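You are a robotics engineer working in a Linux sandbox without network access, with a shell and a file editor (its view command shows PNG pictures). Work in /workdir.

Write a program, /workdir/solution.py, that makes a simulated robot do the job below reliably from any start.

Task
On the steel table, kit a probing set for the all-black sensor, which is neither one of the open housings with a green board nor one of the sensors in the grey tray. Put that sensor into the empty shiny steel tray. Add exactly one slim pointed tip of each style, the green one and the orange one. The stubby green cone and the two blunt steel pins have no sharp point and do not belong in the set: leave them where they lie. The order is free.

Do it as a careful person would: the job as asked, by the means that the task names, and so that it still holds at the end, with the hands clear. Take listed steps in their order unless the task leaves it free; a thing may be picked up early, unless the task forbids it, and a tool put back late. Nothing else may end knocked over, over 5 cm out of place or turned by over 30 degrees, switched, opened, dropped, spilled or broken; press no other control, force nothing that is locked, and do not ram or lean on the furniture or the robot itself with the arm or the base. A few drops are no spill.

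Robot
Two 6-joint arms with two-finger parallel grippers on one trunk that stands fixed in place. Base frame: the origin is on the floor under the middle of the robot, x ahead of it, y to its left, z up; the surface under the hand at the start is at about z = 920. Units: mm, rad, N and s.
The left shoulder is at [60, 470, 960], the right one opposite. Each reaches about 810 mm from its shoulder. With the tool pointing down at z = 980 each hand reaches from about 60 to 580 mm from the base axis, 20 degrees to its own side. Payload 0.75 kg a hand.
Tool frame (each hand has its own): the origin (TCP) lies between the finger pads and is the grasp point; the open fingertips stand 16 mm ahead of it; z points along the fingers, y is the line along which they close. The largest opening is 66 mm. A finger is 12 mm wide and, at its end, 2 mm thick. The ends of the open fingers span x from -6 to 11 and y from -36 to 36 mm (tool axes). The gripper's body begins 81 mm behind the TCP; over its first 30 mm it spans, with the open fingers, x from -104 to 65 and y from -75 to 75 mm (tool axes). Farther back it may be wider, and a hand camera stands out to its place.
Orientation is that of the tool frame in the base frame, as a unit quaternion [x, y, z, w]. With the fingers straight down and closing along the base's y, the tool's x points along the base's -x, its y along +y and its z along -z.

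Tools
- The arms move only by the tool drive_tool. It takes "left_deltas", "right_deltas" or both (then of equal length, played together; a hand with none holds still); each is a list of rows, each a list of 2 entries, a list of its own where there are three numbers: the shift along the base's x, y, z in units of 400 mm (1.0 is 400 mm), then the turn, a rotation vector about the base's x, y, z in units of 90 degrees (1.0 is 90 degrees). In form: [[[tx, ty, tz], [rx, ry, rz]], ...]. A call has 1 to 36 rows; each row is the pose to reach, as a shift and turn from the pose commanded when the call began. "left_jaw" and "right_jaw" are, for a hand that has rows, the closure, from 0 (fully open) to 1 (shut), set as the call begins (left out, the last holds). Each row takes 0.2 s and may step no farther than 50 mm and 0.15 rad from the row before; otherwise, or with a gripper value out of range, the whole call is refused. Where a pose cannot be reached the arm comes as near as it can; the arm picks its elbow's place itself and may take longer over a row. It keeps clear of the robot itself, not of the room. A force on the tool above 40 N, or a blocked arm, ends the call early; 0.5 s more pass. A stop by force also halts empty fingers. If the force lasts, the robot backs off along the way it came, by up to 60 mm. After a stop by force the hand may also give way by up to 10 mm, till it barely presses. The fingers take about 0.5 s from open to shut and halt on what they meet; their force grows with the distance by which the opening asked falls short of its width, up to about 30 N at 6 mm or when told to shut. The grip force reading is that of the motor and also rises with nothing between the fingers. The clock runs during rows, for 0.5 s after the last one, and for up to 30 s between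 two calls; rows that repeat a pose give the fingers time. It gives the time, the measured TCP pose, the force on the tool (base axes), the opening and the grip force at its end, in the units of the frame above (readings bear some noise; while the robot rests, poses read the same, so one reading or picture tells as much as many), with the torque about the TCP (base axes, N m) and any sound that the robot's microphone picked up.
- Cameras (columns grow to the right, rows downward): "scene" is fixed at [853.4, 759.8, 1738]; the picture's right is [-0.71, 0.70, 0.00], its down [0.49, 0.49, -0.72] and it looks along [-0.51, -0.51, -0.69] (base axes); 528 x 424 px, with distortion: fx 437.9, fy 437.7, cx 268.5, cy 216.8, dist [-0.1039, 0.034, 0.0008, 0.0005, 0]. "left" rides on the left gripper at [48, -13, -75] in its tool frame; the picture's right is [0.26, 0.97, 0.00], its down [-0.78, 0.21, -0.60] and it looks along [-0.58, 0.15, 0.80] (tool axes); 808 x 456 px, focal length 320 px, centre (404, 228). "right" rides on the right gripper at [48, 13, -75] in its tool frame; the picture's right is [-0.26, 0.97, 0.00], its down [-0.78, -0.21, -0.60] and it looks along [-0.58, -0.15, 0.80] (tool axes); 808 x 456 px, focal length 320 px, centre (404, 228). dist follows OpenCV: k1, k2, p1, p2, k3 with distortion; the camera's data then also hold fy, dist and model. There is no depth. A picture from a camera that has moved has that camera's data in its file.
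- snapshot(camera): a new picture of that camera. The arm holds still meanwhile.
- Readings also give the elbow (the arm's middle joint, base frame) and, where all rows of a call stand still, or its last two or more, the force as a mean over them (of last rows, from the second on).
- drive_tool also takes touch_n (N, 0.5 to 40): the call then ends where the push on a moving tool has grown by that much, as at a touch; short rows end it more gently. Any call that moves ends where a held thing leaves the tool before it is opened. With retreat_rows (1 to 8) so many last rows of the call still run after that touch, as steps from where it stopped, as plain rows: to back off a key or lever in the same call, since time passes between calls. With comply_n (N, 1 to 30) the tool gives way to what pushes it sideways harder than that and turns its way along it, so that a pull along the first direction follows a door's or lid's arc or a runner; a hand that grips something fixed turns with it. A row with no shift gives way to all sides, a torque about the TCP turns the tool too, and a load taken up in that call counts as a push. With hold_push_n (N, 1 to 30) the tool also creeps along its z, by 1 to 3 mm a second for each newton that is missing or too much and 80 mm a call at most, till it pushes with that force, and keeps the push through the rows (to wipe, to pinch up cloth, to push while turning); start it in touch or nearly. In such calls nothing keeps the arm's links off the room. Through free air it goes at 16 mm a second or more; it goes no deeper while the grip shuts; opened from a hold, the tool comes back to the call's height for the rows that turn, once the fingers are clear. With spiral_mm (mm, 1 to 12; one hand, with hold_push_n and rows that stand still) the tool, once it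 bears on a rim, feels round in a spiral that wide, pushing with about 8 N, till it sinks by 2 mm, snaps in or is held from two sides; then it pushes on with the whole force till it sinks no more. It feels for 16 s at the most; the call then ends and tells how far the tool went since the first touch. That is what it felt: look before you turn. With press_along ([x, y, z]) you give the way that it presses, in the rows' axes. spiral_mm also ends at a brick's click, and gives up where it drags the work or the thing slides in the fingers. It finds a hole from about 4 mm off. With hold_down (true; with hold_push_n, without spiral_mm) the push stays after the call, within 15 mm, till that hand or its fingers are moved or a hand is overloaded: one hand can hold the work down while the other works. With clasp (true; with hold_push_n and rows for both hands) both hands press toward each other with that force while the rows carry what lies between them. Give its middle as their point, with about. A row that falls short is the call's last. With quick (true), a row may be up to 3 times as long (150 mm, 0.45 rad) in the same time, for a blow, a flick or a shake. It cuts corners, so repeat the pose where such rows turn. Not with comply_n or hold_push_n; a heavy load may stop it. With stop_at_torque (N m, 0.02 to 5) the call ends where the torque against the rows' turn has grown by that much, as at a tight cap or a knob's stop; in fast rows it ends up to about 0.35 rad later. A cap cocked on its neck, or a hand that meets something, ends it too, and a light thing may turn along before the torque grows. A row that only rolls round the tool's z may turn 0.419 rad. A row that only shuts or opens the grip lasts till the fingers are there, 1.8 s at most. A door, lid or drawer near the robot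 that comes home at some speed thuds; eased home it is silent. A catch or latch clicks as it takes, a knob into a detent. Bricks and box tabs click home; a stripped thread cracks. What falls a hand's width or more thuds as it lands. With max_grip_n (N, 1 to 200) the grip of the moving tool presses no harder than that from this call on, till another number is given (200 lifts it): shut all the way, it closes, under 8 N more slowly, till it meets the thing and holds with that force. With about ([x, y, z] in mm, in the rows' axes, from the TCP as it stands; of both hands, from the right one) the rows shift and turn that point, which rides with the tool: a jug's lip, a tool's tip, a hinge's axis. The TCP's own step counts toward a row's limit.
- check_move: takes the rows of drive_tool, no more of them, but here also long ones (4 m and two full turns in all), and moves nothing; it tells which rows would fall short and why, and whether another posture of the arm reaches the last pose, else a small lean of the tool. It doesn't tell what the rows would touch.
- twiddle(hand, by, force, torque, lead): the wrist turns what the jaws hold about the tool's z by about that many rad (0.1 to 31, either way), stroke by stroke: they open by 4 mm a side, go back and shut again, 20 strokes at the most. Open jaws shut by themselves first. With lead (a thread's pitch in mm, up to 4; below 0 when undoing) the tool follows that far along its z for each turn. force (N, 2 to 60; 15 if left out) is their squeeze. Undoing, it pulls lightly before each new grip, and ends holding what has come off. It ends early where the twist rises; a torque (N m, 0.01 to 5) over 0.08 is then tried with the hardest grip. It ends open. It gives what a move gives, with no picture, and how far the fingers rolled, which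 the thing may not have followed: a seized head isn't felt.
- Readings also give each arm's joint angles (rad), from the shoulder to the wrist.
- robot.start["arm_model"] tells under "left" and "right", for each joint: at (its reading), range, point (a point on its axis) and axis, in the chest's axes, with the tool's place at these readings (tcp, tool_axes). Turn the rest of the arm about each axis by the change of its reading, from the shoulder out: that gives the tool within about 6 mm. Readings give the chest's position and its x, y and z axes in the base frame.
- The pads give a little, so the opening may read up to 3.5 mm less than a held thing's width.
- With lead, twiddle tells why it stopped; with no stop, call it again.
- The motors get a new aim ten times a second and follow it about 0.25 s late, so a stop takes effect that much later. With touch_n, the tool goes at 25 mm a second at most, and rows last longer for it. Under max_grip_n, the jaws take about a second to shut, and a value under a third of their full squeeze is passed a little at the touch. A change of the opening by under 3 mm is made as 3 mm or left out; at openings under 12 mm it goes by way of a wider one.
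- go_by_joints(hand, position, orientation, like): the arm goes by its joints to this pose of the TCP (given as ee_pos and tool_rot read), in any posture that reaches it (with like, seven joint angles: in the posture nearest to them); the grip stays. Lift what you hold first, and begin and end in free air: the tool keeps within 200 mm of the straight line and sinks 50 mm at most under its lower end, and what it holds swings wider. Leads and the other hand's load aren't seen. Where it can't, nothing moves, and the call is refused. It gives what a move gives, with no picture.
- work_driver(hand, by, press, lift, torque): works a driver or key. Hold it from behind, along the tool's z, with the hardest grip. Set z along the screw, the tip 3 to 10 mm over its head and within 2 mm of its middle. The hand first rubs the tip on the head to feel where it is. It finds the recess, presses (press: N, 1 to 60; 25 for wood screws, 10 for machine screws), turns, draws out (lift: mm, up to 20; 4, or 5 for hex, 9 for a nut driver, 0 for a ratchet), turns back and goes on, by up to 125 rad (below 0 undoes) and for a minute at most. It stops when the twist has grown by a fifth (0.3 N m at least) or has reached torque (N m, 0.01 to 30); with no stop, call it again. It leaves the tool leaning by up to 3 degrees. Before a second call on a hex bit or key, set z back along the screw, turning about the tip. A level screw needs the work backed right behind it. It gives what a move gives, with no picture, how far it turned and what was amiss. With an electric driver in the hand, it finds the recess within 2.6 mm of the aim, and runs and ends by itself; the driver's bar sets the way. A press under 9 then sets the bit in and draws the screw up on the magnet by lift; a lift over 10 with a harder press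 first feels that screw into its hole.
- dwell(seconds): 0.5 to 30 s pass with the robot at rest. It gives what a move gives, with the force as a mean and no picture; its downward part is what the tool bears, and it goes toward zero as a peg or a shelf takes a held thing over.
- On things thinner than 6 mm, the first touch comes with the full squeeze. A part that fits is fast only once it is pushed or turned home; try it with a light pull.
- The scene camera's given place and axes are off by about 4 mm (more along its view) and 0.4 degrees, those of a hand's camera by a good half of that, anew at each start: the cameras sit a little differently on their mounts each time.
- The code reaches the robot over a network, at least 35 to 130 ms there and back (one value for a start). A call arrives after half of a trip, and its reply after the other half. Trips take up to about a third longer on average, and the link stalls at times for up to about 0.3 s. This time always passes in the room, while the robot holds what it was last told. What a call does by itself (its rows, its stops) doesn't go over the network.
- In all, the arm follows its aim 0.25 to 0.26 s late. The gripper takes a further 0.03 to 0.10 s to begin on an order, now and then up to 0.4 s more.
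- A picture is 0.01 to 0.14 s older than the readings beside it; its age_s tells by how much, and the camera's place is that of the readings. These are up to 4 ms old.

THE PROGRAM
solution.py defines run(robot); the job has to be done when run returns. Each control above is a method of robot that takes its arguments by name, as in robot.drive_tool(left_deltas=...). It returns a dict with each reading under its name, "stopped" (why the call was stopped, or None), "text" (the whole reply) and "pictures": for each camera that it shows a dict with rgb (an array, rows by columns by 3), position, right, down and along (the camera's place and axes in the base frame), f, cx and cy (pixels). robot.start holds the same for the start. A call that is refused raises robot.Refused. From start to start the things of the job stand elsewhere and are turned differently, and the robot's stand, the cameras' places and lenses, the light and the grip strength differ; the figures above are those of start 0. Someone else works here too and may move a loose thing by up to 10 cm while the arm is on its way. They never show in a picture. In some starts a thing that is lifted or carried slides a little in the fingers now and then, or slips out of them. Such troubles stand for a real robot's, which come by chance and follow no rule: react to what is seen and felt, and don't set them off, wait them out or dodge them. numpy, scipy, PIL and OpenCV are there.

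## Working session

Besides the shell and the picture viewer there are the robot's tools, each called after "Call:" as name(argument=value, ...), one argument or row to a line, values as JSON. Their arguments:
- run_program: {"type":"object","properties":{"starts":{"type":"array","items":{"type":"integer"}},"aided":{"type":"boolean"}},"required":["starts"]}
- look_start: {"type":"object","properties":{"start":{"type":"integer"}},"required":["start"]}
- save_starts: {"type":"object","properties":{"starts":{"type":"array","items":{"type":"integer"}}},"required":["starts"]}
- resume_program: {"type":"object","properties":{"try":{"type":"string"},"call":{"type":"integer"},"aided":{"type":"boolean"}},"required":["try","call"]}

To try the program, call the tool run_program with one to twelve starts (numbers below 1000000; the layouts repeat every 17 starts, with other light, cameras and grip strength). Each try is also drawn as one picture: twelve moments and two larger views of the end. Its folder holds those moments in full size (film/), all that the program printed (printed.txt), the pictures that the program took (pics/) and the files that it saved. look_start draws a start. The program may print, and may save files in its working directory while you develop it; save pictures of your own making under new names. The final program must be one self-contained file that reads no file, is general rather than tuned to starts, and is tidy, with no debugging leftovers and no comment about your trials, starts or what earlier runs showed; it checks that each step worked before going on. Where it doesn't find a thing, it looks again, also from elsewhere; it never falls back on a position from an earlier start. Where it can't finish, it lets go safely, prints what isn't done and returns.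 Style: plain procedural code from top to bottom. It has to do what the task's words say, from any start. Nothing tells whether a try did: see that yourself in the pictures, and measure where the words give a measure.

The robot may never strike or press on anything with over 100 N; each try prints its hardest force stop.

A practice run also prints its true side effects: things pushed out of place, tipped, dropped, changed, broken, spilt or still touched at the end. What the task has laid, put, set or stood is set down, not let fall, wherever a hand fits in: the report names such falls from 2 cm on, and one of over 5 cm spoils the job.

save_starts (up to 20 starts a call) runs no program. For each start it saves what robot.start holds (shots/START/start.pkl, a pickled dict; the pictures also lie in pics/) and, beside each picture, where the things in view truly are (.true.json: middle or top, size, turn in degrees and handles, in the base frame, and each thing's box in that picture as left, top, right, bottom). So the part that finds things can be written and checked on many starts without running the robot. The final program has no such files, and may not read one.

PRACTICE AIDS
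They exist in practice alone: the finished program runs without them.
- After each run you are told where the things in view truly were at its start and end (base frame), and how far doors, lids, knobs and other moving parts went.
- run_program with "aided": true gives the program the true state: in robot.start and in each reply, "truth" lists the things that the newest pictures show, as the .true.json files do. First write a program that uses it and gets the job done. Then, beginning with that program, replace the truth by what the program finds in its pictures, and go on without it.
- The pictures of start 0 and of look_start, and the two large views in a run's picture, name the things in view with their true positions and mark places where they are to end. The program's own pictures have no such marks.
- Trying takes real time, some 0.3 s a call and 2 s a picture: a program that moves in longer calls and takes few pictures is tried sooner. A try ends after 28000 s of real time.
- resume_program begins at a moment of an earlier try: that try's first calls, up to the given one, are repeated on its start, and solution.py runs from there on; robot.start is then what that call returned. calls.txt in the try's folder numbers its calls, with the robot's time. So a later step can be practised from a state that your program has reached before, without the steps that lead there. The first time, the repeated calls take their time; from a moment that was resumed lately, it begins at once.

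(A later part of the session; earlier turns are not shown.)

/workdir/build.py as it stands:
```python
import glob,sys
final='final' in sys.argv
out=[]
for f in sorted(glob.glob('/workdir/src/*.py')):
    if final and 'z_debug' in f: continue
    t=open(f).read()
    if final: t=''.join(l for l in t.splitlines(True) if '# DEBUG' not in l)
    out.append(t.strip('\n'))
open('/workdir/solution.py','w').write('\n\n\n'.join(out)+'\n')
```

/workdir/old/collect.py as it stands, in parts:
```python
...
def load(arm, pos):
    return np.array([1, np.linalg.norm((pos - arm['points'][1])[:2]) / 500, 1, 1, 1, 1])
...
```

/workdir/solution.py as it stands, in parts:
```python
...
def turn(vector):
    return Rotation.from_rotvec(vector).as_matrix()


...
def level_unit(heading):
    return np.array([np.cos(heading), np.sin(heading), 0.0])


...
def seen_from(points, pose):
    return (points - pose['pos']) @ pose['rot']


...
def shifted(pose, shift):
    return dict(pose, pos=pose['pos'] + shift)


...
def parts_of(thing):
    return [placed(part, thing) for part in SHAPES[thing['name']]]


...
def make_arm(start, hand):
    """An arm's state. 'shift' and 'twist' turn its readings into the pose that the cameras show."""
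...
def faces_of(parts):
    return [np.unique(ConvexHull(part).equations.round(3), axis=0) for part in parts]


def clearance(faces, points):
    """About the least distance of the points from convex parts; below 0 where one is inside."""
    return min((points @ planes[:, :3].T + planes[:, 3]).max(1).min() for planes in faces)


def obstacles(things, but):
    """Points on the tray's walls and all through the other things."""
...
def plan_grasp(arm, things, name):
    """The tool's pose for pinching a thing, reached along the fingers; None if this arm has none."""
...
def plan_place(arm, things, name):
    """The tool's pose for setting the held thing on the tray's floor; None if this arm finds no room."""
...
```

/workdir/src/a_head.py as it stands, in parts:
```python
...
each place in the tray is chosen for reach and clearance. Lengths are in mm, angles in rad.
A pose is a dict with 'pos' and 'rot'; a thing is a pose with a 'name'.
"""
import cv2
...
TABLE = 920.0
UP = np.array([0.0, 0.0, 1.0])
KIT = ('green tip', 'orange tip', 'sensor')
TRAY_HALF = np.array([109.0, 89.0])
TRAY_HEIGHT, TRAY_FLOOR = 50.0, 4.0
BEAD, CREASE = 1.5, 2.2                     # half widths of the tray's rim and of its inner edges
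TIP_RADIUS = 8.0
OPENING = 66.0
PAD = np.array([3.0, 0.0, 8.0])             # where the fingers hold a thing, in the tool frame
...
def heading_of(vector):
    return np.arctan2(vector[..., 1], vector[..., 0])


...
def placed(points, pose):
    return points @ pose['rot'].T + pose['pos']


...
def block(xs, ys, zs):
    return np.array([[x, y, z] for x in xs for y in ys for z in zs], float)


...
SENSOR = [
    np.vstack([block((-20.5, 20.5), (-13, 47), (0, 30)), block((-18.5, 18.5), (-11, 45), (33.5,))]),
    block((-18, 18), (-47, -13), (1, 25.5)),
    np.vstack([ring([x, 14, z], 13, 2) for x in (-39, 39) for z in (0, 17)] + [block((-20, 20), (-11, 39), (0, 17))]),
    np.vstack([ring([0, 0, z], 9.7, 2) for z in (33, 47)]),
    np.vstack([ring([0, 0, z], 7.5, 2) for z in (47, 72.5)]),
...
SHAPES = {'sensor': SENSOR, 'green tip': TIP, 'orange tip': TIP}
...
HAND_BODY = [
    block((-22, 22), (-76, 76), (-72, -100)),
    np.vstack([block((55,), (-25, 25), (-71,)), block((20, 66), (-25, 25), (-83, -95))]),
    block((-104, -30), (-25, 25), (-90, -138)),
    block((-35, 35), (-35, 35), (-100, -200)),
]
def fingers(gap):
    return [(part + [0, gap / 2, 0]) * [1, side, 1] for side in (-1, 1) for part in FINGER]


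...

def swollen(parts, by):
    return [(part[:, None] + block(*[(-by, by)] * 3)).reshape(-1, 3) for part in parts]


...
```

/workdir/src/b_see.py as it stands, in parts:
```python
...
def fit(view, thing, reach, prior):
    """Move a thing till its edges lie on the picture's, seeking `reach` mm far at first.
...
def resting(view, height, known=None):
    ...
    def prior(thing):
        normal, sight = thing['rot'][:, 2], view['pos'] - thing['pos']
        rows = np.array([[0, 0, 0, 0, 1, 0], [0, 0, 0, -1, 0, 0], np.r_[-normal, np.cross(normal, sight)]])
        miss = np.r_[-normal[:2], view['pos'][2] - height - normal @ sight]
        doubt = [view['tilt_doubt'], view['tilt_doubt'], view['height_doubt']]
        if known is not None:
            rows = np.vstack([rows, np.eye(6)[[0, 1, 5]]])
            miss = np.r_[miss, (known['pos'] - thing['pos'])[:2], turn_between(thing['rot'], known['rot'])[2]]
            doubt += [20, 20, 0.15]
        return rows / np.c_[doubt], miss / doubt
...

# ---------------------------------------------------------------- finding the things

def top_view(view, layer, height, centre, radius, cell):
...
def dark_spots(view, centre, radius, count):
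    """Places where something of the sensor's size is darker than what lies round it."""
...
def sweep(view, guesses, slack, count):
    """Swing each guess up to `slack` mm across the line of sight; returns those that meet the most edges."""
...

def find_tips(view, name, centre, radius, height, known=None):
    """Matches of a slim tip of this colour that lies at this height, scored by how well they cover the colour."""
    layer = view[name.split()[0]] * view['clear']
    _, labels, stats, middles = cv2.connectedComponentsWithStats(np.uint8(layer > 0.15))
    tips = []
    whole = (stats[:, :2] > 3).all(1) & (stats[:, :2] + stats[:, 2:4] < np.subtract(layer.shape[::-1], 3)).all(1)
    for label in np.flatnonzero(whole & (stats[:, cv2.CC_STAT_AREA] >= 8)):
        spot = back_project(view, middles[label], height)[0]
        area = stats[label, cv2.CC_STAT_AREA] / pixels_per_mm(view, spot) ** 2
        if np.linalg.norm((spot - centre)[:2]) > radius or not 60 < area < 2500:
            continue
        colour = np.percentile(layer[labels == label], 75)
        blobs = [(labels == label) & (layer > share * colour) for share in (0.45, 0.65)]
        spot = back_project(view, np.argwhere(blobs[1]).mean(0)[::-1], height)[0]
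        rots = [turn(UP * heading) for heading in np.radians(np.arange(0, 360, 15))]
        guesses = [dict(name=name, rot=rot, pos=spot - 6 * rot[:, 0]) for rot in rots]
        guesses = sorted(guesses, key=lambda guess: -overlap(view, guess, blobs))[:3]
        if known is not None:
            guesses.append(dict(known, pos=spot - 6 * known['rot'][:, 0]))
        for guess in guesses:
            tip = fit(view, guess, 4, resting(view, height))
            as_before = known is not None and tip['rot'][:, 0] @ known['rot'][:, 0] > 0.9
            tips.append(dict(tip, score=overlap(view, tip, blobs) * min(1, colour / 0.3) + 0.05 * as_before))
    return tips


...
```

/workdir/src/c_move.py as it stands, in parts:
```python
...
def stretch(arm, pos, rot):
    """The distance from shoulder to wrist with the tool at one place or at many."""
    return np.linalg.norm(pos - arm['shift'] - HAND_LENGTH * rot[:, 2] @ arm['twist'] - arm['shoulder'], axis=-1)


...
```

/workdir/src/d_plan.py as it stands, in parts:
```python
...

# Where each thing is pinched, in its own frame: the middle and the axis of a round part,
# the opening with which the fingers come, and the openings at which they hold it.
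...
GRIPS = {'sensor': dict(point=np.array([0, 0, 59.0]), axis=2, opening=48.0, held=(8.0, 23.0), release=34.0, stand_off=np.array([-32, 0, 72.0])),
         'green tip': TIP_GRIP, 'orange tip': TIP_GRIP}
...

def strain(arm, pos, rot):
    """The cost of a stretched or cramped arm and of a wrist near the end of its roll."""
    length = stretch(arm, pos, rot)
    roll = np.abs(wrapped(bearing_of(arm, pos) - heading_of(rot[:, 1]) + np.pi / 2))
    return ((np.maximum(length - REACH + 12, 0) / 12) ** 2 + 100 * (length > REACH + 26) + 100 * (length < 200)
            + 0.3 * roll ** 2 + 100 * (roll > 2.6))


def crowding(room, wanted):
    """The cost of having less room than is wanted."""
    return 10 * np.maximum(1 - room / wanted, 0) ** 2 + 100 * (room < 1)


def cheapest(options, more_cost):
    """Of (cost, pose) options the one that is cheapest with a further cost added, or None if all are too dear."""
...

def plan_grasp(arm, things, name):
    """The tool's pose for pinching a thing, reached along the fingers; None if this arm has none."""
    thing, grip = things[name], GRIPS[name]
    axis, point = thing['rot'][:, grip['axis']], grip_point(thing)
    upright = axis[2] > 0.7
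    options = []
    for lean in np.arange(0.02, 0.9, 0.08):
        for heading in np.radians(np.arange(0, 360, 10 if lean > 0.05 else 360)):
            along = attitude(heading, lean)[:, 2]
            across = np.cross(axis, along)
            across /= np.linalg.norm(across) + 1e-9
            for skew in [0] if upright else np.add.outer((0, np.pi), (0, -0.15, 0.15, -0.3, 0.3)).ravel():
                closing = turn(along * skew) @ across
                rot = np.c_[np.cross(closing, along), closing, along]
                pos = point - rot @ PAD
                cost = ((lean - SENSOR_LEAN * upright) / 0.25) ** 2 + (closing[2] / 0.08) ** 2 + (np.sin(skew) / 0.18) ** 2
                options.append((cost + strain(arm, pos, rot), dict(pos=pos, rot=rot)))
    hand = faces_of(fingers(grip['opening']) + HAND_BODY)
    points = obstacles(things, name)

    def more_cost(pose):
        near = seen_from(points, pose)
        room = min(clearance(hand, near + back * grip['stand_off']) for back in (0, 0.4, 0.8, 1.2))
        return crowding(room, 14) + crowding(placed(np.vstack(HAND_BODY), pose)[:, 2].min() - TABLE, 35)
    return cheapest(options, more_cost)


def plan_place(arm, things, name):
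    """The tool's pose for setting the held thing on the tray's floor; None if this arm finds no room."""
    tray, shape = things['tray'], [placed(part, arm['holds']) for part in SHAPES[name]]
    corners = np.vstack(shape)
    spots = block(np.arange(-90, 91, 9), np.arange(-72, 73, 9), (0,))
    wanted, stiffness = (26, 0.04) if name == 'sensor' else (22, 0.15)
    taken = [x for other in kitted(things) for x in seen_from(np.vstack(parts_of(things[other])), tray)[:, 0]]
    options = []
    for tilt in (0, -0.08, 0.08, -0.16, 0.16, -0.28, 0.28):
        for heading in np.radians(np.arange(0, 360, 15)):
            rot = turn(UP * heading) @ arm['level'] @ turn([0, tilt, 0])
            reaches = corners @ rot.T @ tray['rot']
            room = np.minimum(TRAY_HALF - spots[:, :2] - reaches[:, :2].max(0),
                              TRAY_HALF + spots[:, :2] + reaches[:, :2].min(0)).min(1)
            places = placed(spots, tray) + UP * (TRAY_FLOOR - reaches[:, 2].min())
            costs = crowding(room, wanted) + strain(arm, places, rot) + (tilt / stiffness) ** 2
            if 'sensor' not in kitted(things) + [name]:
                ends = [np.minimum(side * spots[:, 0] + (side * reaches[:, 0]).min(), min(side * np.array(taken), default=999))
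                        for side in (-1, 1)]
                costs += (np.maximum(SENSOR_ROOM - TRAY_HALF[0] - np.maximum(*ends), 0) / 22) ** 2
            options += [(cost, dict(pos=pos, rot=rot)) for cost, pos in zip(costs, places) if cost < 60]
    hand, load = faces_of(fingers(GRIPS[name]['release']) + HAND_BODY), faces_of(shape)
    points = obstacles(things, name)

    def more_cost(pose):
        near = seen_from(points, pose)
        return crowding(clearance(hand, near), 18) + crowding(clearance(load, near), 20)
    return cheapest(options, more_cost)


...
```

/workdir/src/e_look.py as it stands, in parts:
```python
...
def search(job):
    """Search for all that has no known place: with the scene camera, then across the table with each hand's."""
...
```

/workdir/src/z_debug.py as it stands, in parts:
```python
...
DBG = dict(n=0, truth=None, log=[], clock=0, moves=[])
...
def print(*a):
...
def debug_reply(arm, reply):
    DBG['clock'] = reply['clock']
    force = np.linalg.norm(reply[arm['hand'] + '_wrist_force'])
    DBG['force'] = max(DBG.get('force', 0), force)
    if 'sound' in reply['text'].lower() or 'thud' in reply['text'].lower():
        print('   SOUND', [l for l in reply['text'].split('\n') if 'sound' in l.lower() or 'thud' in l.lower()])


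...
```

```bash
cd /workdir && echo "## 23"; head -62 runs/011_start23/log.txt | cut -c1-175; echo "## 20"; grep -v '   move' runs/011_start20/log.txt | cut -c1-150; echo "## 0"; grep -B3 -A6 UNREACH runs/011_start0/log.txt | cut -c1-150;  echo "## 26"; grep -v '   move\|twist' runs/011_start26/log.txt | head -24| cut -c1-150
```

```text
## 23
  look 1 t=0 wide tray: [423.5 -73.7 920.1] yaw 12 tilt 0.0 score 0.55 share 1.00
  look 2 t=0 wide green tip: [ 402.9 -243.8  928. ] yaw 95 tilt 0.0 score 0.79 share 1.00
  look 3 t=0 wide orange tip: [ 504.  -242.5  928. ] yaw 96 tilt 0.0 score 0.77 share 1.00
  look 4 t=0 wide sensor: [660.9 194.2 920. ] yaw -50 tilt 0.0 score 0.73 share 1.00
=== kit green tip 1
   move l 9 [ 330.  470. 1110.] miss [-0.8  0.9 -2. ] [-0.1  0.1  0.2] stretch 442.0 gap 65.9
   move r 12 [ 339. -141. 1080.] miss [-0.2  0.7 -0.6] [-0.2 -0.4 -0.1] stretch 485.0 gap 65.9
  look 5 t=8 right tray: [430.9 -64.8 912.7] yaw 14 tilt 2.1 score 0.59 share 0.72 moved [ 7.4  8.9 -7.3]
      twist [ 1.6  1.4 -2.1] shift [ -6.1 -10.2   7.4]
   move r 6 [ 388. -249. 1045.] miss [-1.7 -0.9 -0.5] [-0.1  0.3  0.1] stretch 491.0 gap 65.9
  look 6 t=10 right green tip: [ 403.4 -242.5  930.1] yaw 91 tilt 0.3 score 1.00 share 1.00 moved [0.6 1.3 2.1]
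      twist [ 1.4  1.6 -2.1] shift [ -6.1 -10.2   5.3]
  grasp [ 403. -240.  936.] lean 1.0 cost 0.4
   move r 14 [ 402. -240. 1014.] miss [-1.2  0.9 -4.9] [-0.6 -0.2  0.1] stretch 486.0 gap 65.9
   move r 3 [ 402. -240.  988.] miss [0.5 1.5 0.2] [-0.2  0.1  0.1] stretch 474.0 gap 65.9
  look 7 t=17 right green tip: [ 404.2 -242.1  930.2] yaw 91 tilt 0.2 score 1.01 share 1.00 moved [1.1 0.7 2.2]
      twist [ 1.2  1.6 -2.1] shift [ -6.1 -10.2   3.1]
  off [ 0.7 -0.7 -3.9]
   move r 5 [ 404. -239.  943.] miss [-0.3 -1.6 -2.7] [-0.1 -0.   0. ] stretch 456.0 gap 38.2
  look 8 t=19 right green tip: [ 405.8 -241.7  927.9] yaw 91 tilt 0.0 score 1.00 share 1.00 moved [ 1.6  0.6 -0.1]
      twist [ 1.2  1.6 -2.1] shift [ -6.1 -10.2   3.2]
  off at grasp [-2.2 -2.  -2.5] True
   move r 3 [ 406. -239.  934.] miss [-1.3 -2.2  5.9] [-0.  -0.1 -0. ] stretch 454.0 gap 38.9
STOP right stopped in row 1 (right hand): the force on the tool passed its limit at 40 N (the readings are from after the stop); the commanded pose is now the measured one | N
  gripped green tip 13.7 [ 1.7 -0.  12.2]
   move r 5 [ 403. -240.  985.] miss [-1.2 -1.  -1.9] [-0.3  0.3  0.3] stretch 474.0 gap 13.7
   move r 4 [ 402. -241. 1019.] miss [ 1.   0.5 -2. ] [ 0.2 -0.3  0.2] stretch 491.0 gap 13.7
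   move r 14 [ 358. -140. 1035.] miss [-1.3 -0.3  1.3] [ 0.3 -0.1  0.1] stretch 397.0 gap 13.7
  look 9 t=30 right tray: [425.  -73.7 916.2] yaw 12 tilt 0.3 score 0.62 share 0.46 moved [ 1.4 -0.  -3.8]
      twist [ 1.4  1.7 -2.3] shift [ -7.5 -10.4   7. ]
  place [-45.  27.  24.] lean 1.0 cost 0.1
   move r 15 [ 374.  -56. 1020.] miss [ 0.5 -0.4  0.1] [ 0.1 -0.1  0.3] stretch 580.0 gap 13.7
  look 10 t=35 right tray: [418.3 -67.1 920.4] yaw 11 tilt 0.3 score 0.82 share 0.23 moved [-5.2  6.6  0.4]
      twist [ 1.1  1.7 -1.4] shift [ -2.6 -17.2   6.5]
   move r 9 [374. -56. 941.] miss [1.1 2.5 6.4] [ 0.7 -0.6 -0. ] stretch 560.0 gap 13.7
  set down at [1.1 2.5 3.4] 3 13.7
  let go 13.7 [375. -54. 948.]
   move r 6 [ 376.  -54. 1015.] miss [-1.1  1.1 -1.2] [-0.3  0.3  0.2] stretch 579.0 gap 25.6
   move r 10 [ 358.  -72. 1045.] miss [-0.1  1.  -2.7] [-0.   0.3 -0. ] stretch 569.0 gap 65.9
  look 11 t=45 right green tip: [372.3 -56.3 932.1] yaw 91 tilt 0.0 score 1.02 share 1.00 moved [-3.3 -0.9  0.1]
      twist [ 1.1  1.7 -1.4] shift [ -2.6 -17.2   6.4]
=== kit orange tip 1
   move r 10 [ 488. -246. 1045.] miss [ 2.3 -0.8 -1.5] [ 0.1 -0.1 -0.3] stretch 564.0 gap 65.9
  look 12 t=48 right orange tip: [ 504.4 -250.6  932.1] yaw 92 tilt 0.4 score 1.02 share 1.00 moved [ 0.4 -8.1  4.1]
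      twist [ 0.8  2.  -1.4] shift [ -2.6 -17.2   2.4]
  grasp [ 504. -248.  936.] lean 1.0 cost 0.5
   move r 15 [ 503. -248. 1014.] miss [ 1.8  0.7 -0.3] [-0.  -0.  -0.2] stretch 557.0 gap 65.9
   move r 4 [ 503. -248.  988.] miss [ 0.3 -0.2 -3.3] [-0.3  0.   0.4] stretch 546.0 gap 65.9
  look 13 t=56 right orange tip: [ 506.5 -249.5  928.4] yaw 92 tilt 0.0 score 1.02 share 1.00 moved [2.8 1.6 0.4]
      twist [ 0.8  2.  -1.4] shift [ -2.6 -17.2   2. ]
  off [-1.5 -2.9 -3.8]
   move r 5 [ 506. -247.  943.] miss [ 0.7  0.4 -2.2] [-0.   0.2  0.2] stretch 532.0 gap 37.8
  look 14 t=58 right orange tip: [ 508.3 -248.9  927.4] yaw 92 tilt 0.0 score 0.99 share 1.00 moved [ 1.8  0.6 -0.6]
      twist [ 0.8  2.  -1.4] shift [ -2.6 -17.2   2.5]
  off at grasp [-0.2 -1.  -1.6] True
   move r 3 [ 508. -246.  934.] miss [-0.2 -0.4  5.3] [ 0.2 -0.3 -0. ] stretch 531.0 gap 38.2
  gripped orange tip 13.7 [ 3.4 -0.  11. ]
   move r 5 [ 505. -246.  984.] miss [-0.4 -0.9 -3.8] [-0.3  0.3 -0. ] stretch 547.0 gap 13.7
   move r 4 [ 504. -246. 1019.] miss [0.9 0.  1.2] [ 0.  -0.2  0. ] stretch 563.0 gap 13.7
   move r 15 [ 358. -140. 1035.] miss [-1.  -1.6  1.8] [ 0.1 -0.2  0.2] stretch 398.0 gap 13.7
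  look 15 t=68 right tray: [423.9 -82.2 915.9] yaw 12 tilt 1.4 score 0.64 share 0.45 moved [ 0.4 -8.6 -4.1]
      twist [ 2.2  1.7 -1.7] shift [ -3.9 -11.1   4.9]
## 20
  look 1 t=0 wide tray: [376.1 -43.7 919.8] yaw 8 tilt 0.0 score 0.54 share 1.00
  look 2 t=0 wide green tip: [ 435.3 -218.9  928. ] yaw 99 tilt 0.0 score 0.67 share 1.00
  look 3 t=0 wide orange tip: [ 531.7 -220.5  928. ] yaw 101 tilt 0.0 score 0.73 share 1.00
  look 4 t=0 wide sensor: [622.8 286.7 920. ] yaw -83 tilt 0.0 score 0.72 share 1.00
=== kit green tip 1
  look 5 t=8 right tray: [345.1 -42.4 922.1] yaw 6 tilt 2.2 score 0.71 share 0.62 moved [-30.9   1.3   2.1]
      twist [-1.3 -1.7  1.8] shift [28.5  0.9 -1.7]
  look 6 t=11 right green tip: [ 442.7 -223.5  925.3] yaw 89 tilt 0.2 score 0.99 share 1.00 moved [ 7.4 -4.7 -2.7]
      twist [-1.3 -2.   1.8] shift [28.5  0.9  1. ]
  grasp [ 443. -220.  936.] lean 1.0 cost 0.4
  look 7 t=17 right green tip: [ 439.6 -223.2  925.1] yaw 89 tilt 0.2 score 1.01 share 1.00 moved [-3.6  0.2 -2.9]
      twist [-1.1 -2.   1.7] shift [28.5  0.9  3.9]
  off [-0.5  4.   0.6]
  look 8 t=19 right green tip: [ 437.5 -223.3  926.8] yaw 89 tilt 0.1 score 1.00 share 1.00 moved [-2.1 -0.3 -1.2]
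      twist [-1.1 -2.   1.7] shift [28.5  0.9  5.1]
  off at grasp [1.4 2.  1.6] True
  gripped green tip 13.7 [ 4.2 -0.  13. ]
  look 9 t=30 right tray: [374.7 -45.3 930.7] yaw 7 tilt 1.2 score 0.70 share 0.48 moved [-1.4 -1.6 10.7]
      twist [-2.  -1.2  2.2] shift [31.9  3.7 -3.8]
  place [ 54. -27.  25.] lean 3.0 cost 0.0
  look 10 t=34 right tray: [377.  -45.7 909.4] yaw 9 tilt 0.4 score 0.78 share 0.21 moved [  1.   -2.  -10.6]
      twist [-1.8 -0.8  1.1] shift [31.3  4.3  6.4]
  set down at [ 1.2 -0.9  1.5] 3 13.7
  let go 13.7 [434. -64. 947.]
  look 11 t=43 right green tip: [432.6 -65.1 932.4] yaw 44 tilt 0.1 score 0.99 share 1.00 moved [0.8 2.3 0.4]
      twist [-1.9 -0.8  1.1] shift [31.3  4.3  6.1]
=== kit orange tip 1
  look 12 t=46 right orange tip: [ 544.7 -223.2  932.8] yaw 89 tilt 0.5 score 0.90 share 1.00 moved [13.  -2.6  4.8]
      twist [-2.  -0.3  1.1] shift [31.3  4.3  1.5]
  grasp [ 544. -220.  936.] lean 1.0 cost 0.4
  look 13 t=53 right orange tip: [ 541.8 -221.5  927.2] yaw 89 tilt 0.1 score 1.01 share 1.00 moved [-2.   2.  -0.8]
      twist [-2.  -0.3  1.1] shift [31.3  4.3  2.3]
  off [-2.8  2.5 -2.2]
  look 14 t=55 right orange tip: [ 540.5 -221.1  926.6] yaw 88 tilt 0.1 score 1.01 share 1.00 moved [-1.3  0.3 -1.4]
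      twist [-1.9 -0.4  1.1] shift [31.3  4.3  3.7]
  off at grasp [ 0.5 -0.2  0.6] True
  gripped orange tip 13.7 [ 4.1  0.  12.1]
  look 15 t=65 right tray: [372.5 -42.4 928. ] yaw 7 tilt 1.0 score 0.72 share 0.49 moved [-3.6  1.3  8. ]
      twist [-1.6 -1.3  2. ] shift [34.3  1.5 -5.6]
  place [36. 18. 25.] lean 5.0 cost 0.6
  look 16 t=70 right tray: [375.6 -42.8 910.2] yaw 7 tilt 1.1 score 0.78 share 0.26 moved [-0.5  0.9 -9.8]
TRAY MOVED 0.010429798250562339 [ 2.12 -1.57  0.  ]
      twist [-1.  -0.3  2. ] shift [34.3  1.5  3.8]
  look 17 t=74 right tray: [380.3 -41.7 925.6] yaw 6 tilt 1.0 score 0.73 share 0.55 moved [6.6 0.1 5.6]
      twist [-1.9 -0.1  3.3] shift [30.3  2.7 -0.2]
  place [45. 18. 25.] lean 5.0 cost 0.4
  look 18 t=78 right tray: [368.6 -46.  918.8] yaw 9 tilt 0.1 score 0.81 share 0.23 moved [-5.1 -4.2 -1.2]
TRAY MOVED -0.030640120023246453 [5.93 2.66 0.  ]
      twist [-1.9 -0.1  3.3] shift [30.3  2.7  1. ]
  look 19 t=83 right tray: [373.2 -35.4 913.3] yaw 10 tilt 2.3 score 0.65 share 0.45 moved [ 4.6 10.5 -6.7]
      twist [-3.1 -1.9  1.8] shift [20.3 -2.6  5.3]
  place [45. 18. 25.] lean 5.0 cost 0.5
  look 20 t=88 right tray: [364.9 -49.8 920.5] yaw 9 tilt 0.3 score 0.82 share 0.24 moved [-3.6 -4.   0.5]
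      twist [-2.9 -2.2  2.1] shift [23.3  1.3  5.1]
  set down at [1.4 0.9 2.3] 3 13.7
  let go 13.7 [412. -20. 947.]
  look 21 t=98 right orange tip: [417.8 -25.3 935.7] yaw 71 tilt 0.5 score 1.00 share 1.00 moved [ 6.7 -2.2  3.7]
      twist [-3.3 -1.8  2.1] shift [23.3  1.3  1.7]
=== kit sensor 1
  look 22 t=108 left tray: [340.9 -65.6 923.2] yaw 9 tilt 3.2 score 0.72 share 0.60 moved [-27.7 -19.7   3.2]
      twist [ 3.1 -1.1  0.2] shift [24.4 11.2  1.3]
  look 23 t=112 left sensor: [638.9 292.  922.3] yaw -83 tilt 0.7 score 0.70 share 1.00 moved [16.2  5.3  2.3]
      twist [ 3.5 -0.5  0.2] shift [24.4 11.2 -0.2]
  grasp [635. 294. 987.] lean 33.0 cost 0.0
  look 24 t=117 left sensor: [638.2 297.4 923.7] yaw -80 tilt 0.9 score 0.62 share 0.95 moved [0.9 4.1 3.7]
      twist [ 4.4 -0.8  0.2] shift [24.4 11.2 -3.9]
  off [0.8 2.9 0. ]
  look 25 t=120 left sensor: [634.2 298.7 920.1] yaw -80 tilt 0.9 score 0.55 share 0.52 moved [-4.6 -0.3  0.1]
      twist [4.1 0.  0.2] shift [24.4 11.2 -4. ]
  off at grasp [ 6.3 -1.3  0.8] True
  grasp [631. 299. 987.] lean 33.0 cost 0.0
  look 26 t=122 left sensor: [637.1 298.7 918.7] yaw -80 tilt 1.2 score 0.62 share 0.98 moved [ 3.9  0.4 -1.3]
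      twist [ 4.4 -1.1  0.2] shift [24.4 11.2 -3.9]
  off [-1.6  3.   6.3]
  look 27 t=125 left sensor: [634.6 298.6 920. ] yaw -80 tilt 1.1 score 0.55 share 0.52 moved [-4.7 -0.8  0. ]
      twist [ 4.  -0.1  0.2] shift [24.4 11.2 -4. ]
  off at grasp [ 6.1 -3.   2.2] True
  grasp [632. 299. 987.] lean 33.0 cost 0.0
  look 28 t=127 left sensor: [637.6 298.5 919. ] yaw -80 tilt 1.0 score 0.63 share 0.97 moved [ 4.3  0.3 -1. ]
      twist [ 4.5 -0.9  0.2] shift [24.4 11.2 -3.8]
  off [-2.5  1.9  5.2]
  look 29 t=130 left sensor: [634.4 298.8 920.4] yaw -80 tilt 1.1 score 0.57 share 0.51 moved [-4.7 -0.7  0.4]
      twist [4.1 0.  0.2] shift [24.4 11.2 -4.2]
  off at grasp [ 6.3 -1.8  1.3] True
  gripped sensor 16.3 [ 8.6 -0.   9.2]
  look 30 t=140 left tray: [368.5 -39.6 914.5] yaw 9 tilt 2.2 score 0.78 share 0.33 moved [-0.   6.3 -5.5]
      twist [ 4.  -2.2 -0.2] shift [19.1  5.7 -2.4]
  place [-27.  -0.  75.] lean 33.0 cost 0.0
  look 31 t=143 left tray: [367.1 -47.9 920.7] yaw 8 tilt 0.2 score 0.89 share 0.19 moved [-1.4 -2.1  0.7]
      twist [ 3.9 -2.3  0.3] shift [20.2  8.  -3.1]
  set down at [ 0.2 -0.1  3.2] 3 16.3
  let go 16.3 [342. -50. 999.]
  look 32 t=153 left sensor: [338.5 -47.3 922.4] yaw -126 tilt 0.6 score 0.70 share 1.00 moved [-3.1  2.2 -1.6]
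      twist [ 3.3 -2.6  0.3] shift [20.2  8.  -2.1]
END [1, 1, 1] looks 32 clock 158.1 force 31 cpu 11 [[53.0, -29.0], [51.0, 12.0], [-29.0, 1.0]]
The sensor and both tips lie in the tray.
## 0
  place [-27.  -9.  71.] lean 33.0 cost 0.0
   move l 11 [ 378.    0. 1067.] miss [-2.1  1.5 -0.5] [ 0.5 -0.2 -0.1] stretch 524.0 gap 16.9
  look 25 t=127 left tray: NONE 0.79/0.12/0.00 0.78/0.12/0.00 0.78/0.12/0.00
   UNREACHABLE [ 204.   72. 1080.]
   move l 14 [ 330.  176. 1090.] miss [-0.2  2.   0.5] [ 0.3 -0.5  0.1] stretch 402.0 gap 16.9
  look 26 t=131 left tray: [358.   -1.1 920.4] yaw 166 tilt 1.6 score 0.72 share 0.31 moved [8.5 0.2 0.4]
      twist [ 6.4 -2.7 -7.3] shift [ 1.9 -0.7  3.6]
  place [-27.  -9.  71.] lean 33.0 cost 0.0
   move l 14 [ 378.    0. 1067.] miss [ 0.8  0.5 -0.2] [ 0.5 -0.4 -0.1] stretch 518.0 gap 16.9
  look 27 t=135 left tray: NONE 0.76/0.11/0.00 0.73/0.11/0.00 0.73/0.11/0.00
## 26
  look 1 t=0 wide tray: [493.5 -73.1 919.7] yaw 86 tilt 0.0 score 0.61 share 1.00
  look 2 t=0 wide green tip: [ 412.4 -237.5  928. ] yaw 90 tilt 0.0 score 0.83 share 1.00
  look 3 t=0 wide orange tip: [ 511.3 -237.3  928. ] yaw 91 tilt 0.0 score 0.81 share 1.00
  look 4 t=0 wide sensor: [595.8 207.4 920. ] yaw -145 tilt 0.0 score 0.72 share 1.00
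=== kit green tip 1
  look 5 t=8 right tray: [478.  -69.1 922.2] yaw 86 tilt 4.1 score 0.69 share 0.68 moved [-15.5   4.    2.2]
  look 6 t=11 right green tip: [ 415.6 -237.2  925.7] yaw 90 tilt 0.2 score 0.99 share 1.00 moved [ 3.2  0.3 -2.3]
  grasp [ 416. -234.  936.] lean 1.0 cost 0.4
  look 7 t=17 right green tip: NONE 
  look 8 t=24 right green tip: NONE 
  look 9 t=27 right green tip: NONE 
  look 10 t=32 right green tip: NONE 
=== kit green tip 2
  look 11 t=35 wide green tip: [ 319.5 -261.4  928. ] yaw 133 tilt 0.0 score 0.73 share 1.00
  look 12 t=38 right green tip: [ 323.6 -261.1  928.1] yaw 133 tilt 0.0 score 1.01 share 1.00 moved [4.2 0.3 0.1]
  grasp [ 326. -263.  936.] lean 1.0 cost 0.7
  look 13 t=46 right green tip: [ 323.1 -259.5  925.9] yaw 133 tilt 0.1 score 1.01 share 1.00 moved [-0.5  1.6 -2.1]
  off [ 1.4 -0.   2.5]
  look 14 t=48 right green tip: [ 322.4 -261.7  927.1] yaw 132 tilt 0.0 score 0.98 share 1.00 moved [-0.8 -2.  -0.9]
  off at grasp [-0.9 -2.1  2.6] True
  gripped green tip 13.8 [ 3.2 -0.   7.5]
  look 15 t=60 right tray: [496.9 -76.2 921.1] yaw 85 tilt 0.6 score 0.69 share 0.53 moved [ 3.4 -3.1  1.1]
  place [-45.  27.  20.] lean 5.0 cost 0.4
  look 16 t=64 right tray: [493.4 -69.  918.1] yaw 88 tilt 1.5 score 0.74 share 0.23 moved [-0.1  4.1 -1.9]
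```

```bash
cd /workdir && cat > t24.py <<'E'
import glob,re,numpy as np,sys
R=[]
for f in sorted(glob.glob('runs/*/printed.txt')+glob.glob('runs/*/log.txt')):
    if f.split('/')[1][:3]<sys.argv[1]: continue
    lean=33;big=[]
    for l in open(f):
        m=re.match(r'  grasp .* lean ([\d.]+)',l)
        if m: lean=float(m[1])
        m=re.match(r'  gripped sensor ([\d.]+) \[(.*)\]',l)
        if m:
            x,y,z=map(float,m[2].split());a=np.radians(lean);x-=3;z-=8
            R.append((x*np.cos(a)-z*np.sin(a),x*np.sin(a)+z*np.cos(a),float(m[1]),lean,f.split('/')[1]))
        m=re.search(r'(sensor|tip|tray): .* moved \[(.*)\]',l)
        if m and np.linalg.norm(np.array(m[2].split(),float)[:2])>35: big.append(l.strip()[:45]+m[2])
    if big: print(f,big)
for r in sorted(R): print('across %5.1f along %5.1f gap %.1f lean %d %s'%r)
E
python t24.py 009
```

```text
runs/009_start0/printed.txt ['look 7 t=17 left sensor: [705.8 246.9 920.5]  43.1 -41.9   0.5', 'look 10 t=29 left sensor: [857.3  30.5 921.4] 151.8 -216.5    1.4', 'look 16 t=58 left sensor: [858.6  28.1 919.3] 154.2 -218.9   -0.7', 'look 37 t=169 left sensor: [862.9  28.4 918.3 159.3 -219.    -1.7']
runs/009_start11/printed.txt ['look 8 t=21 left sensor: [599.8 203.5 920.9] -31.9 -45.7   0.9']
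runs/009_start3/printed.txt ['look 5 t=9 left tray: [337.5 -71.5 921.6] yaw-26.9 -27.7   1.6']
runs/010_start0/printed.txt ['look 9 t=40 left sensor: [527.7 256.6 915.6] 28.2 27.  -4.4']
runs/010_start12/printed.txt ['look 15 t=69 right green tip: [ 444.2 -241.3 -20.2 -48.6  -0.2']
runs/010_start15/printed.txt ['look 8 t=24 left sensor: [589.1 278.  919.4] -48.3  63.6  -0.6']
runs/010_start6/printed.txt ['look 14 t=64 right green tip: [ 358.3 -235.3 -49.7   2.9   3.4']
runs/010_start7/printed.txt ['look 8 t=24 left sensor: [403.8  54.8 912.8] -70.5 -71.2  -7.2']
runs/010_start8/printed.txt ['look 9 t=30 left sensor: [543.3 267.4 914.1] -48.7 -47.9  -5.9']
runs/010_start9/printed.txt ['look 15 t=69 right green tip: [ 362.3 -201.9 -54.6  30.7   0.3']
runs/011_start0/log.txt ['look 8 t=24 right green tip: [ 430.5 -260.1   29.1 -84.5   1.8']
runs/011_start25/log.txt ['look 14 t=64 right orange tip: [ 583.  -228.6 19.9 -53.2   0.2']
runs/011_start28/log.txt ['look 20 t=99 left sensor: [686.  287.1 915.6]45.7 25.7 -4.4']
runs/011_start5/log.txt ['look 10 t=34 right green tip: [ 389.6 -155.9 -73.3 -68.4   6.1']
across  -1.9 along  -5.6 gap 17.3 lean 42 011_start23
across  -0.7 along  -2.2 gap 17.9 lean 33 010_start15
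across  -0.5 along   1.8 gap 17.3 lean 33 010_start0
across  -0.4 along  -0.5 gap 17.5 lean 42 011_start21
across   0.1 along  -2.7 gap 17.3 lean 33 009_start3
across   0.2 along  -1.0 gap 15.9 lean 42 011_start27
across   0.3 along  -0.5 gap 17.3 lean 33 010_start12
across   0.5 along  -0.1 gap 17.9 lean 38 011_start28
across   1.4 along  -3.0 gap 17.2 lean 42 009_start4
across   1.5 along  -0.6 gap 17.1 lean 38 011_start22
across   2.2 along   1.0 gap 17.7 lean 33 011_start24
across   2.8 along   3.9 gap 17.5 lean 33 009_start11
across   2.9 along  -2.4 gap 17.2 lean 38 010_start6
across   3.3 along   0.4 gap 17.4 lean 38 011_start5
across   3.3 along  -1.0 gap 17.5 lean 33 011_start25
across   3.3 along  -2.9 gap 17.1 lean 42 010_start10
across   3.7 along   2.8 gap 16.0 lean 42 009_start2
across   4.0 along  -3.2 gap 17.1 lean 33 010_start16
across   4.0 along   4.1 gap 16.3 lean 33 011_start20
across   4.2 along   2.9 gap 17.3 lean 33 010_start7
across   4.3 along  -0.6 gap 16.6 lean 33 011_start0
across   4.6 along  -2.1 gap 16.7 lean 33 011_start26
across   4.7 along   1.8 gap 17.0 lean 33 010_start14
across   4.8 along   0.6 gap 16.6 lean 33 010_start0
across   4.9 along   1.3 gap 16.5 lean 33 011_start30
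across   5.5 along  -2.5 gap 17.4 lean 33 010_start8
across   6.2 along  -1.1 gap 17.1 lean 33 010_start13
across   6.3 along  -3.2 gap 16.3 lean 33 010_start9
across   7.1 along  -0.7 gap 16.9 lean 38 009_start1
```

```bash
cd /workdir && python - <<'E'
def sub(f,a,b):
    t=open(f).read();assert t.count(a)==1,(f,a,t.count(a));open(f,'w').write(t.replace(a,b))
sub('src/z_debug.py',"    DBG['force'] = max(DBG.get('force', 0), force)\n","    DBG['force'] = max(DBG.get('force', 0), force)\n    if force > 24:\n        print('     force', reply[arm['hand'] + '_wrist_force'], 'at', arm['pos'].round(), 'gap', arm['gap'])\n")
E
python build.py
cat > t25.py <<'E'
import pickle, time, numpy as np, json,sys,os,types
import solution as S
rng=np.random.default_rng(int(sys.argv[1]));name=sys.argv[2]+(' tip' if sys.argv[2]!='sensor' else '')
for s in range(17):
    st=pickle.load(open(f'shots/{s}/start.pkl','rb'))
    T=json.load(open(f'shots/{s}/pics/000_scene.true.json'))['things']
    g=lambda n:[x for x in T if x['name']==n]
    mk=lambda name,x,z,yaw=None:dict(name=name,pos=np.r_[x['centre'][:2],z],rot=S.turn(S.UP*np.radians(x['yaw'] if yaw is None else yaw)))
    things={'tray':mk('tray',g('steel tray')[0],920),'sensor':mk('sensor',g('pressure sensor')[0],920)}
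    for n,x in zip(('orange tip','green tip'),g('dosing nozzle')): things[n]=S.shifted(mk(n,x,928,90),[0,-13,0])
    arms={h:S.make_arm(st,h) for h in ('left','right')};o=f'{s:2d}';base=things[name]
    for k in range(int(sys.argv[3])):
        while True:
            th=dict(base,pos=base['pos']+S.level_unit(rng.uniform(0,2*np.pi))*rng.uniform(50,100),rot=S.turn(S.UP*rng.uniform(-1.5,1.5))@base['rot'])
            things[name]=th
            if S.clearance(S.faces_of(S.parts_of(th)),S.obstacles(things,name))>20 and not (np.abs(S.seen_from(th['pos'],things['tray'])[:2])<S.TRAY_HALF).all(): break
        arm=min(arms.values(),key=lambda a:np.linalg.norm(th['pos']-a['shoulder']));arm['holds']=None
        G=S.plan_grasp(arm,things,name);d=np.linalg.norm((th['pos']-arm['shoulder'])[:2])
        if G is None: o+=f" | NOGRASP d{d:.0f}";continue
        arm['holds']=dict(th,pos=S.seen_from(th['pos'],G),rot=G['rot'].T@th['rot']);arm['level']=G['rot']
        p=S.plan_place(arm,things,name)
        if p is None or G['cost']>8 or p['cost']>12: o+=f" | {arm['hand'][0]} d{d:.0f} c{G['cost']:.0f} l{np.degrees(np.arccos(-G['rot'][2,2])):.0f} cz{G['rot'][2,1]:.2f} "+('NOPLACE' if p is None else f"p{p['cost']:.0f}")
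    print(o,flush=True)
E
(timeout 500 python t25.py 1 sensor 6 > a.out &  timeout 500 python t25.py 1 orange 6 > b.out; wait); cat a.out b.out
```

```text
 0
 1 | NOGRASP d732
 2
 3
 4 | NOGRASP d740 | NOGRASP d745 | NOGRASP d744
 5
 6 | l d721 c9 l47 cz0.00 p0
 7
 8
 9
10 | NOGRASP d738
11
12
13
14
15
16
 0 | r d617 c9 l33 cz-0.10 p0
 1 | r d593 c10 l15 cz-0.18 p0
 2
 3
 4 | r d659 c8 l38 cz-0.04 p1
 5 | r d683 c9 l38 cz-0.02 p3 | r d696 c54 l38 cz0.49 p8 | r d694 c11 l42 cz-0.05 p3 | r d654 c13 l38 cz-0.12 p4
 6
 7
 8 | r d599 c10 l19 cz-0.12 p1 | r d676 c25 l42 cz-0.20 p0 | r d635 c22 l29 cz0.21 p1
 9
10
11 | r d637 c14 l24 cz-0.12 p2
12 | r d634 c9 l38 cz0.07 p1 | r d646 c17 l33 cz-0.17 p2
13 | r d682 c33 l42 cz-0.29 p2 | r d685 c9 l38 cz-0.01 p2 | r d732 c31 l47 cz0.22 p3 | r d633 c13 l33 cz-0.10 p1 | r d684 c9 l42 cz0.04 p3 | r d677 c40 l33 cz0.39 p4
14
15
16
```

```bash
cd /workdir && mkdir -p old/v11 && cp src/*.py old/v11/ && python - <<'E'
def sub(f,a,b):
    t=open(f).read();assert t.count(a)==1,(f,a,t.count(a));open(f,'w').write(t.replace(a,b))
# ---- head
sub('src/a_head.py',"""A pose is a dict with 'pos' and 'rot'; a thing is a pose with a 'name'.
""","""A pose is a dict with 'pos' and 'rot'; a thing is a pose with a 'name' and, if it has tumbled,
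with the direction in its own frame that now points 'up'.
""")
sub('src/a_head.py',"TIP_RADIUS = 8.0\n","")
sub('src/a_head.py',"""def swollen(parts, by):""","""def upward(thing):
    \"\"\"The direction that points straight up when a thing rests.\"\"\"
    return thing['rot'] @ thing.get('up', UP)


def stature(thing):
    \"\"\"The height of a thing's origin above what it rests on.\"\"\"
    return 0.0 if thing['name'] == 'tray' else -(np.vstack(SHAPES[thing['name']]) @ thing.get('up', UP)).min()


def swollen(parts, by):""")
# ---- see
sub('src/b_see.py',"normal, sight = thing['rot'][:, 2], view['pos'] - thing['pos']","normal, sight = upward(thing), view['pos'] - thing['pos']")
sub('src/b_see.py',"""# ---------------------------------------------------------------- finding the things
""","""def grounded(thing):
    \"\"\"The prior of a thing that lies any way up with its lowest corner on the table.\"\"\"
    corners = np.vstack(parts_of(thing))
    low = corners[corners[:, 2].argmin()]
    return np.r_[UP, np.cross(low - thing['pos'], UP)][None] / 4, np.array([TABLE - low[2]]) / 4


# ---------------------------------------------------------------- finding the things
""")
sub('src/b_see.py',"""def find_tips(view""","""def find_tumbled(view, centre, radius):
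    \"\"\"Matches of the sensor's shape, lying any way up, within this radius.\"\"\"
    corners = np.vstack(SENSOR)
    middle, sensors = corners.mean(0), []
    for spot in dark_spots(view, centre, radius, 2 + int(radius / 150)):
        sight, guesses = spot - view['pos'], []
        for rot in Rotation.random(3000, 0).as_matrix():
            height = TABLE + ((middle - corners) @ rot[2]).max()
            guesses.append(dict(name='sensor', rot=rot, pos=spot + sight * (height - spot[2]) / sight[2] - rot @ middle))
        sensors += [fit(view, fit(view, guess, 7, grounded), 4, grounded) for guess in sweep(view, guesses, 25, 25)]
    return [dict(sensor, up=sensor['rot'][2], score=0.95 * sensor['score']) for sensor in sensors]


def find_tips(view""")
# ---- move
sub('src/c_move.py',"HAND_LENGTH * rot[:, 2] @ arm['twist']","HAND_LENGTH * rot[..., 2] @ arm['twist']")
sub('src/c_move.py','"""The distance from shoulder to wrist with the tool at one place or at many."""','"""The distance from shoulder to wrist with the tool in one pose or in many."""')
# ---- plan
t=open('src/d_plan.py').read()
i,j=t.index("# Where each thing is pinched"),t.index("def strain(")
t=t[:i]+'''# Where a thing can be pinched, in its own frame: a point, the axis of the round part or the normal of the
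# flat faces there, the width, and where the point lies from the tool at the last look before closing in.
HUB = dict(point=np.zeros(3), axis=0, round=True, width=16.0, stand_off=np.array([0, 0, 45]))
PORT = dict(point=np.array([0, 0, 59]), axis=2, round=True, width=19.5, stand_off=np.array([-32, 0, 72]))
FLATS = [dict(point=np.array(point), axis=axis, round=False, width=width, stand_off=np.array([-15, 0, 65]))
         for point, axis, width in (((0, -35, 13), 0, 36), ((0, -35, 13), 2, 24.5), ((0, 36, 17), 2, 33.5),
                                    ((39, 14, 8.5), 2, 17), ((-39, 14, 8.5), 2, 17))]
SPREAD, RELEASE = 24.0, 11.0                # by how much the fingers open wider than that to come and to let go
SENSOR_LEAN = 0.58                          # lets the arm reach the sensor and the tray alike
SENSOR_ROOM = 145.0                         # the length of the tray that the tips leave free for it


def faces_of(parts):
    return [np.unique(ConvexHull(part).equations.round(3), axis=0) for part in parts]


def distances(faces, points):
    """About the distance of each point from convex parts; below 0 inside them."""
    return np.min([(points @ planes[:, :3].T + planes[:, 3]).max(1) for planes in faces], 0)


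def obstacles(things, but=None):
    """Points on the tray's walls and all through the things."""
    corners = np.array([[1, 1], [-1, 1], [-1, -1], [1, -1], [1, 1]]) * TRAY_HALF
    rim = np.vstack([np.linspace(a, b, 30) for a, b in zip(corners, corners[1:])])
    points = [placed(np.c_[rim, np.full(len(rim), z)], things['tray']) for z in (12, 32, TRAY_HEIGHT + BEAD)]
    grid = block(*[np.arange(-48, 73, 8)] * 3)
    for name in KIT:
        if name != but and things[name] is not None:
            points += parts_of(things[name]) + [placed(grid[distances(faces_of(SHAPES[name]), grid) < 0.5], things[name])]
    return np.vstack(points)


'''+t[j:]
t=t.replace("heading_of(rot[:, 1]) + np.pi / 2))","heading_of(rot[..., 1]) + np.pi / 2))")
i,j=t.index("def plan_grasp("),t.index("def plan_place(")
t=t[:i]+'''def grasp_options(arm, thing, grip):
    """(cost, pose) options for one grip, with the fingers leaning every way and closing a little askew."""
    axis, point = thing['rot'][:, grip['axis']], placed(grip['point'], thing)
    upright = grip is PORT and axis[2] > 0.85
    skews = [0] if upright else np.add.outer((0, np.pi), np.arange(-0.6, 0.61, 0.15)).ravel()
    lean, heading, skew = block(np.arange(0.02, 1.25, 0.08), np.radians(np.arange(0, 360, 10)), skews).T
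    along = np.c_[np.sin(lean) * np.cos(heading), np.sin(lean) * np.sin(heading), -np.cos(lean)]
    square = np.cross(axis, along) if grip['round'] else axis - along * (along @ axis)[:, None]
    square /= np.linalg.norm(square, axis=1)[:, None] + 1e-9
    closing = np.cos(skew)[:, None] * square + np.sin(skew)[:, None] * np.cross(along, square)
    rots = np.stack([np.cross(closing, along), closing, along], -1)
    places = point - rots @ PAD
    askew = (closing @ axis) ** 2 if grip['round'] else 1 - (closing @ axis) ** 2
    lowest = places[:, 2] + (rots[:, 2] @ np.vstack(fingers(grip['width'] + SPREAD)).T).min(1)
    digging = np.maximum(thing['pos'][2] - stature(thing) - 1 - lowest, 0)
    costs = (((lean - SENSOR_LEAN * upright) / 0.25) ** 2 + askew / 0.18 ** 2 + (digging / 1.4) ** 2
             + strain(arm, places, rots) + 3 * (not grip['round']))
    return [(cost, dict(pos=pos, rot=rot, grip=grip)) for cost, pos, rot in zip(costs, places, rots) if cost < 60]


def plan_grasp(arm, things, name):
    """The tool's pose for pinching a thing, with its grip; None if this arm has none."""
    thing = things[name]
    grips = [HUB] if name != 'sensor' else [PORT] + FLATS * ('up' in thing)
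    hands = {grip['width']: faces_of(fingers(grip['width'] + SPREAD) + HAND_BODY) for grip in grips}
    others, own = obstacles(things, name), obstacles(dict.fromkeys(KIT) | {'tray': things['tray'], name: thing})

    def more_cost(pose):
        hand, way = hands[pose['grip']['width']], np.outer((0, 0.4, 0.8, 1.2), pose['grip']['stand_off'])
        room = [min(distances(hand, seen_from(points, pose) + back).min() for back in way) for points in (others, own)]
        return crowding(room[0], 14) + crowding(room[1], 7) + crowding(placed(np.vstack(HAND_BODY), pose)[:, 2].min() - TABLE, 35)
    return cheapest([option for grip in grips for option in grasp_options(arm, thing, grip)], more_cost)


'''+t[j:]
t=t.replace("faces_of(fingers(GRIPS[name]['release']) + HAND_BODY)","faces_of(fingers(arm['grip']['width'] + RELEASE) + HAND_BODY)")
t=t.replace("crowding(clearance(hand, near), 18) + crowding(clearance(load, near), 20)","crowding(distances(hand, near).min(), 18) + crowding(distances(load, near).min(), 20)")
t=t.replace("(26, 0.04) if name","(26, 0.06) if name")
open('src/d_plan.py','w').write(t)
E
sed -n 28,50p src/d_plan.py
```

```text
    rim = np.vstack([np.linspace(a, b, 30) for a, b in zip(corners, corners[1:])])
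    points = [placed(np.c_[rim, np.full(len(rim), z)], things['tray']) for z in (12, 32, TRAY_HEIGHT + BEAD)]
    grid = block(*[np.arange(-48, 73, 8)] * 3)
    for name in KIT:
        if name != but and things[name] is not None:
            points += parts_of(things[name]) + [placed(grid[distances(faces_of(SHAPES[name]), grid) < 0.5], things[name])]
    return np.vstack(points)


def strain(arm, pos, rot):
    """The cost of a stretched or cramped arm and of a wrist near the end of its roll."""
    length = stretch(arm, pos, rot)
    roll = np.abs(wrapped(bearing_of(arm, pos) - heading_of(rot[..., 1]) + np.pi / 2))
    return ((np.maximum(length - REACH + 12, 0) / 12) ** 2 + 100 * (length > REACH + 26) + 100 * (length < 200)
            + 0.3 * roll ** 2 + 100 * (roll > 2.6))


def crowding(room, wanted):
    """The cost of having less room than is wanted."""
    return 10 * np.maximum(1 - room / wanted, 0) ** 2 + 100 * (room < 1)


def cheapest(options, more_cost):
```

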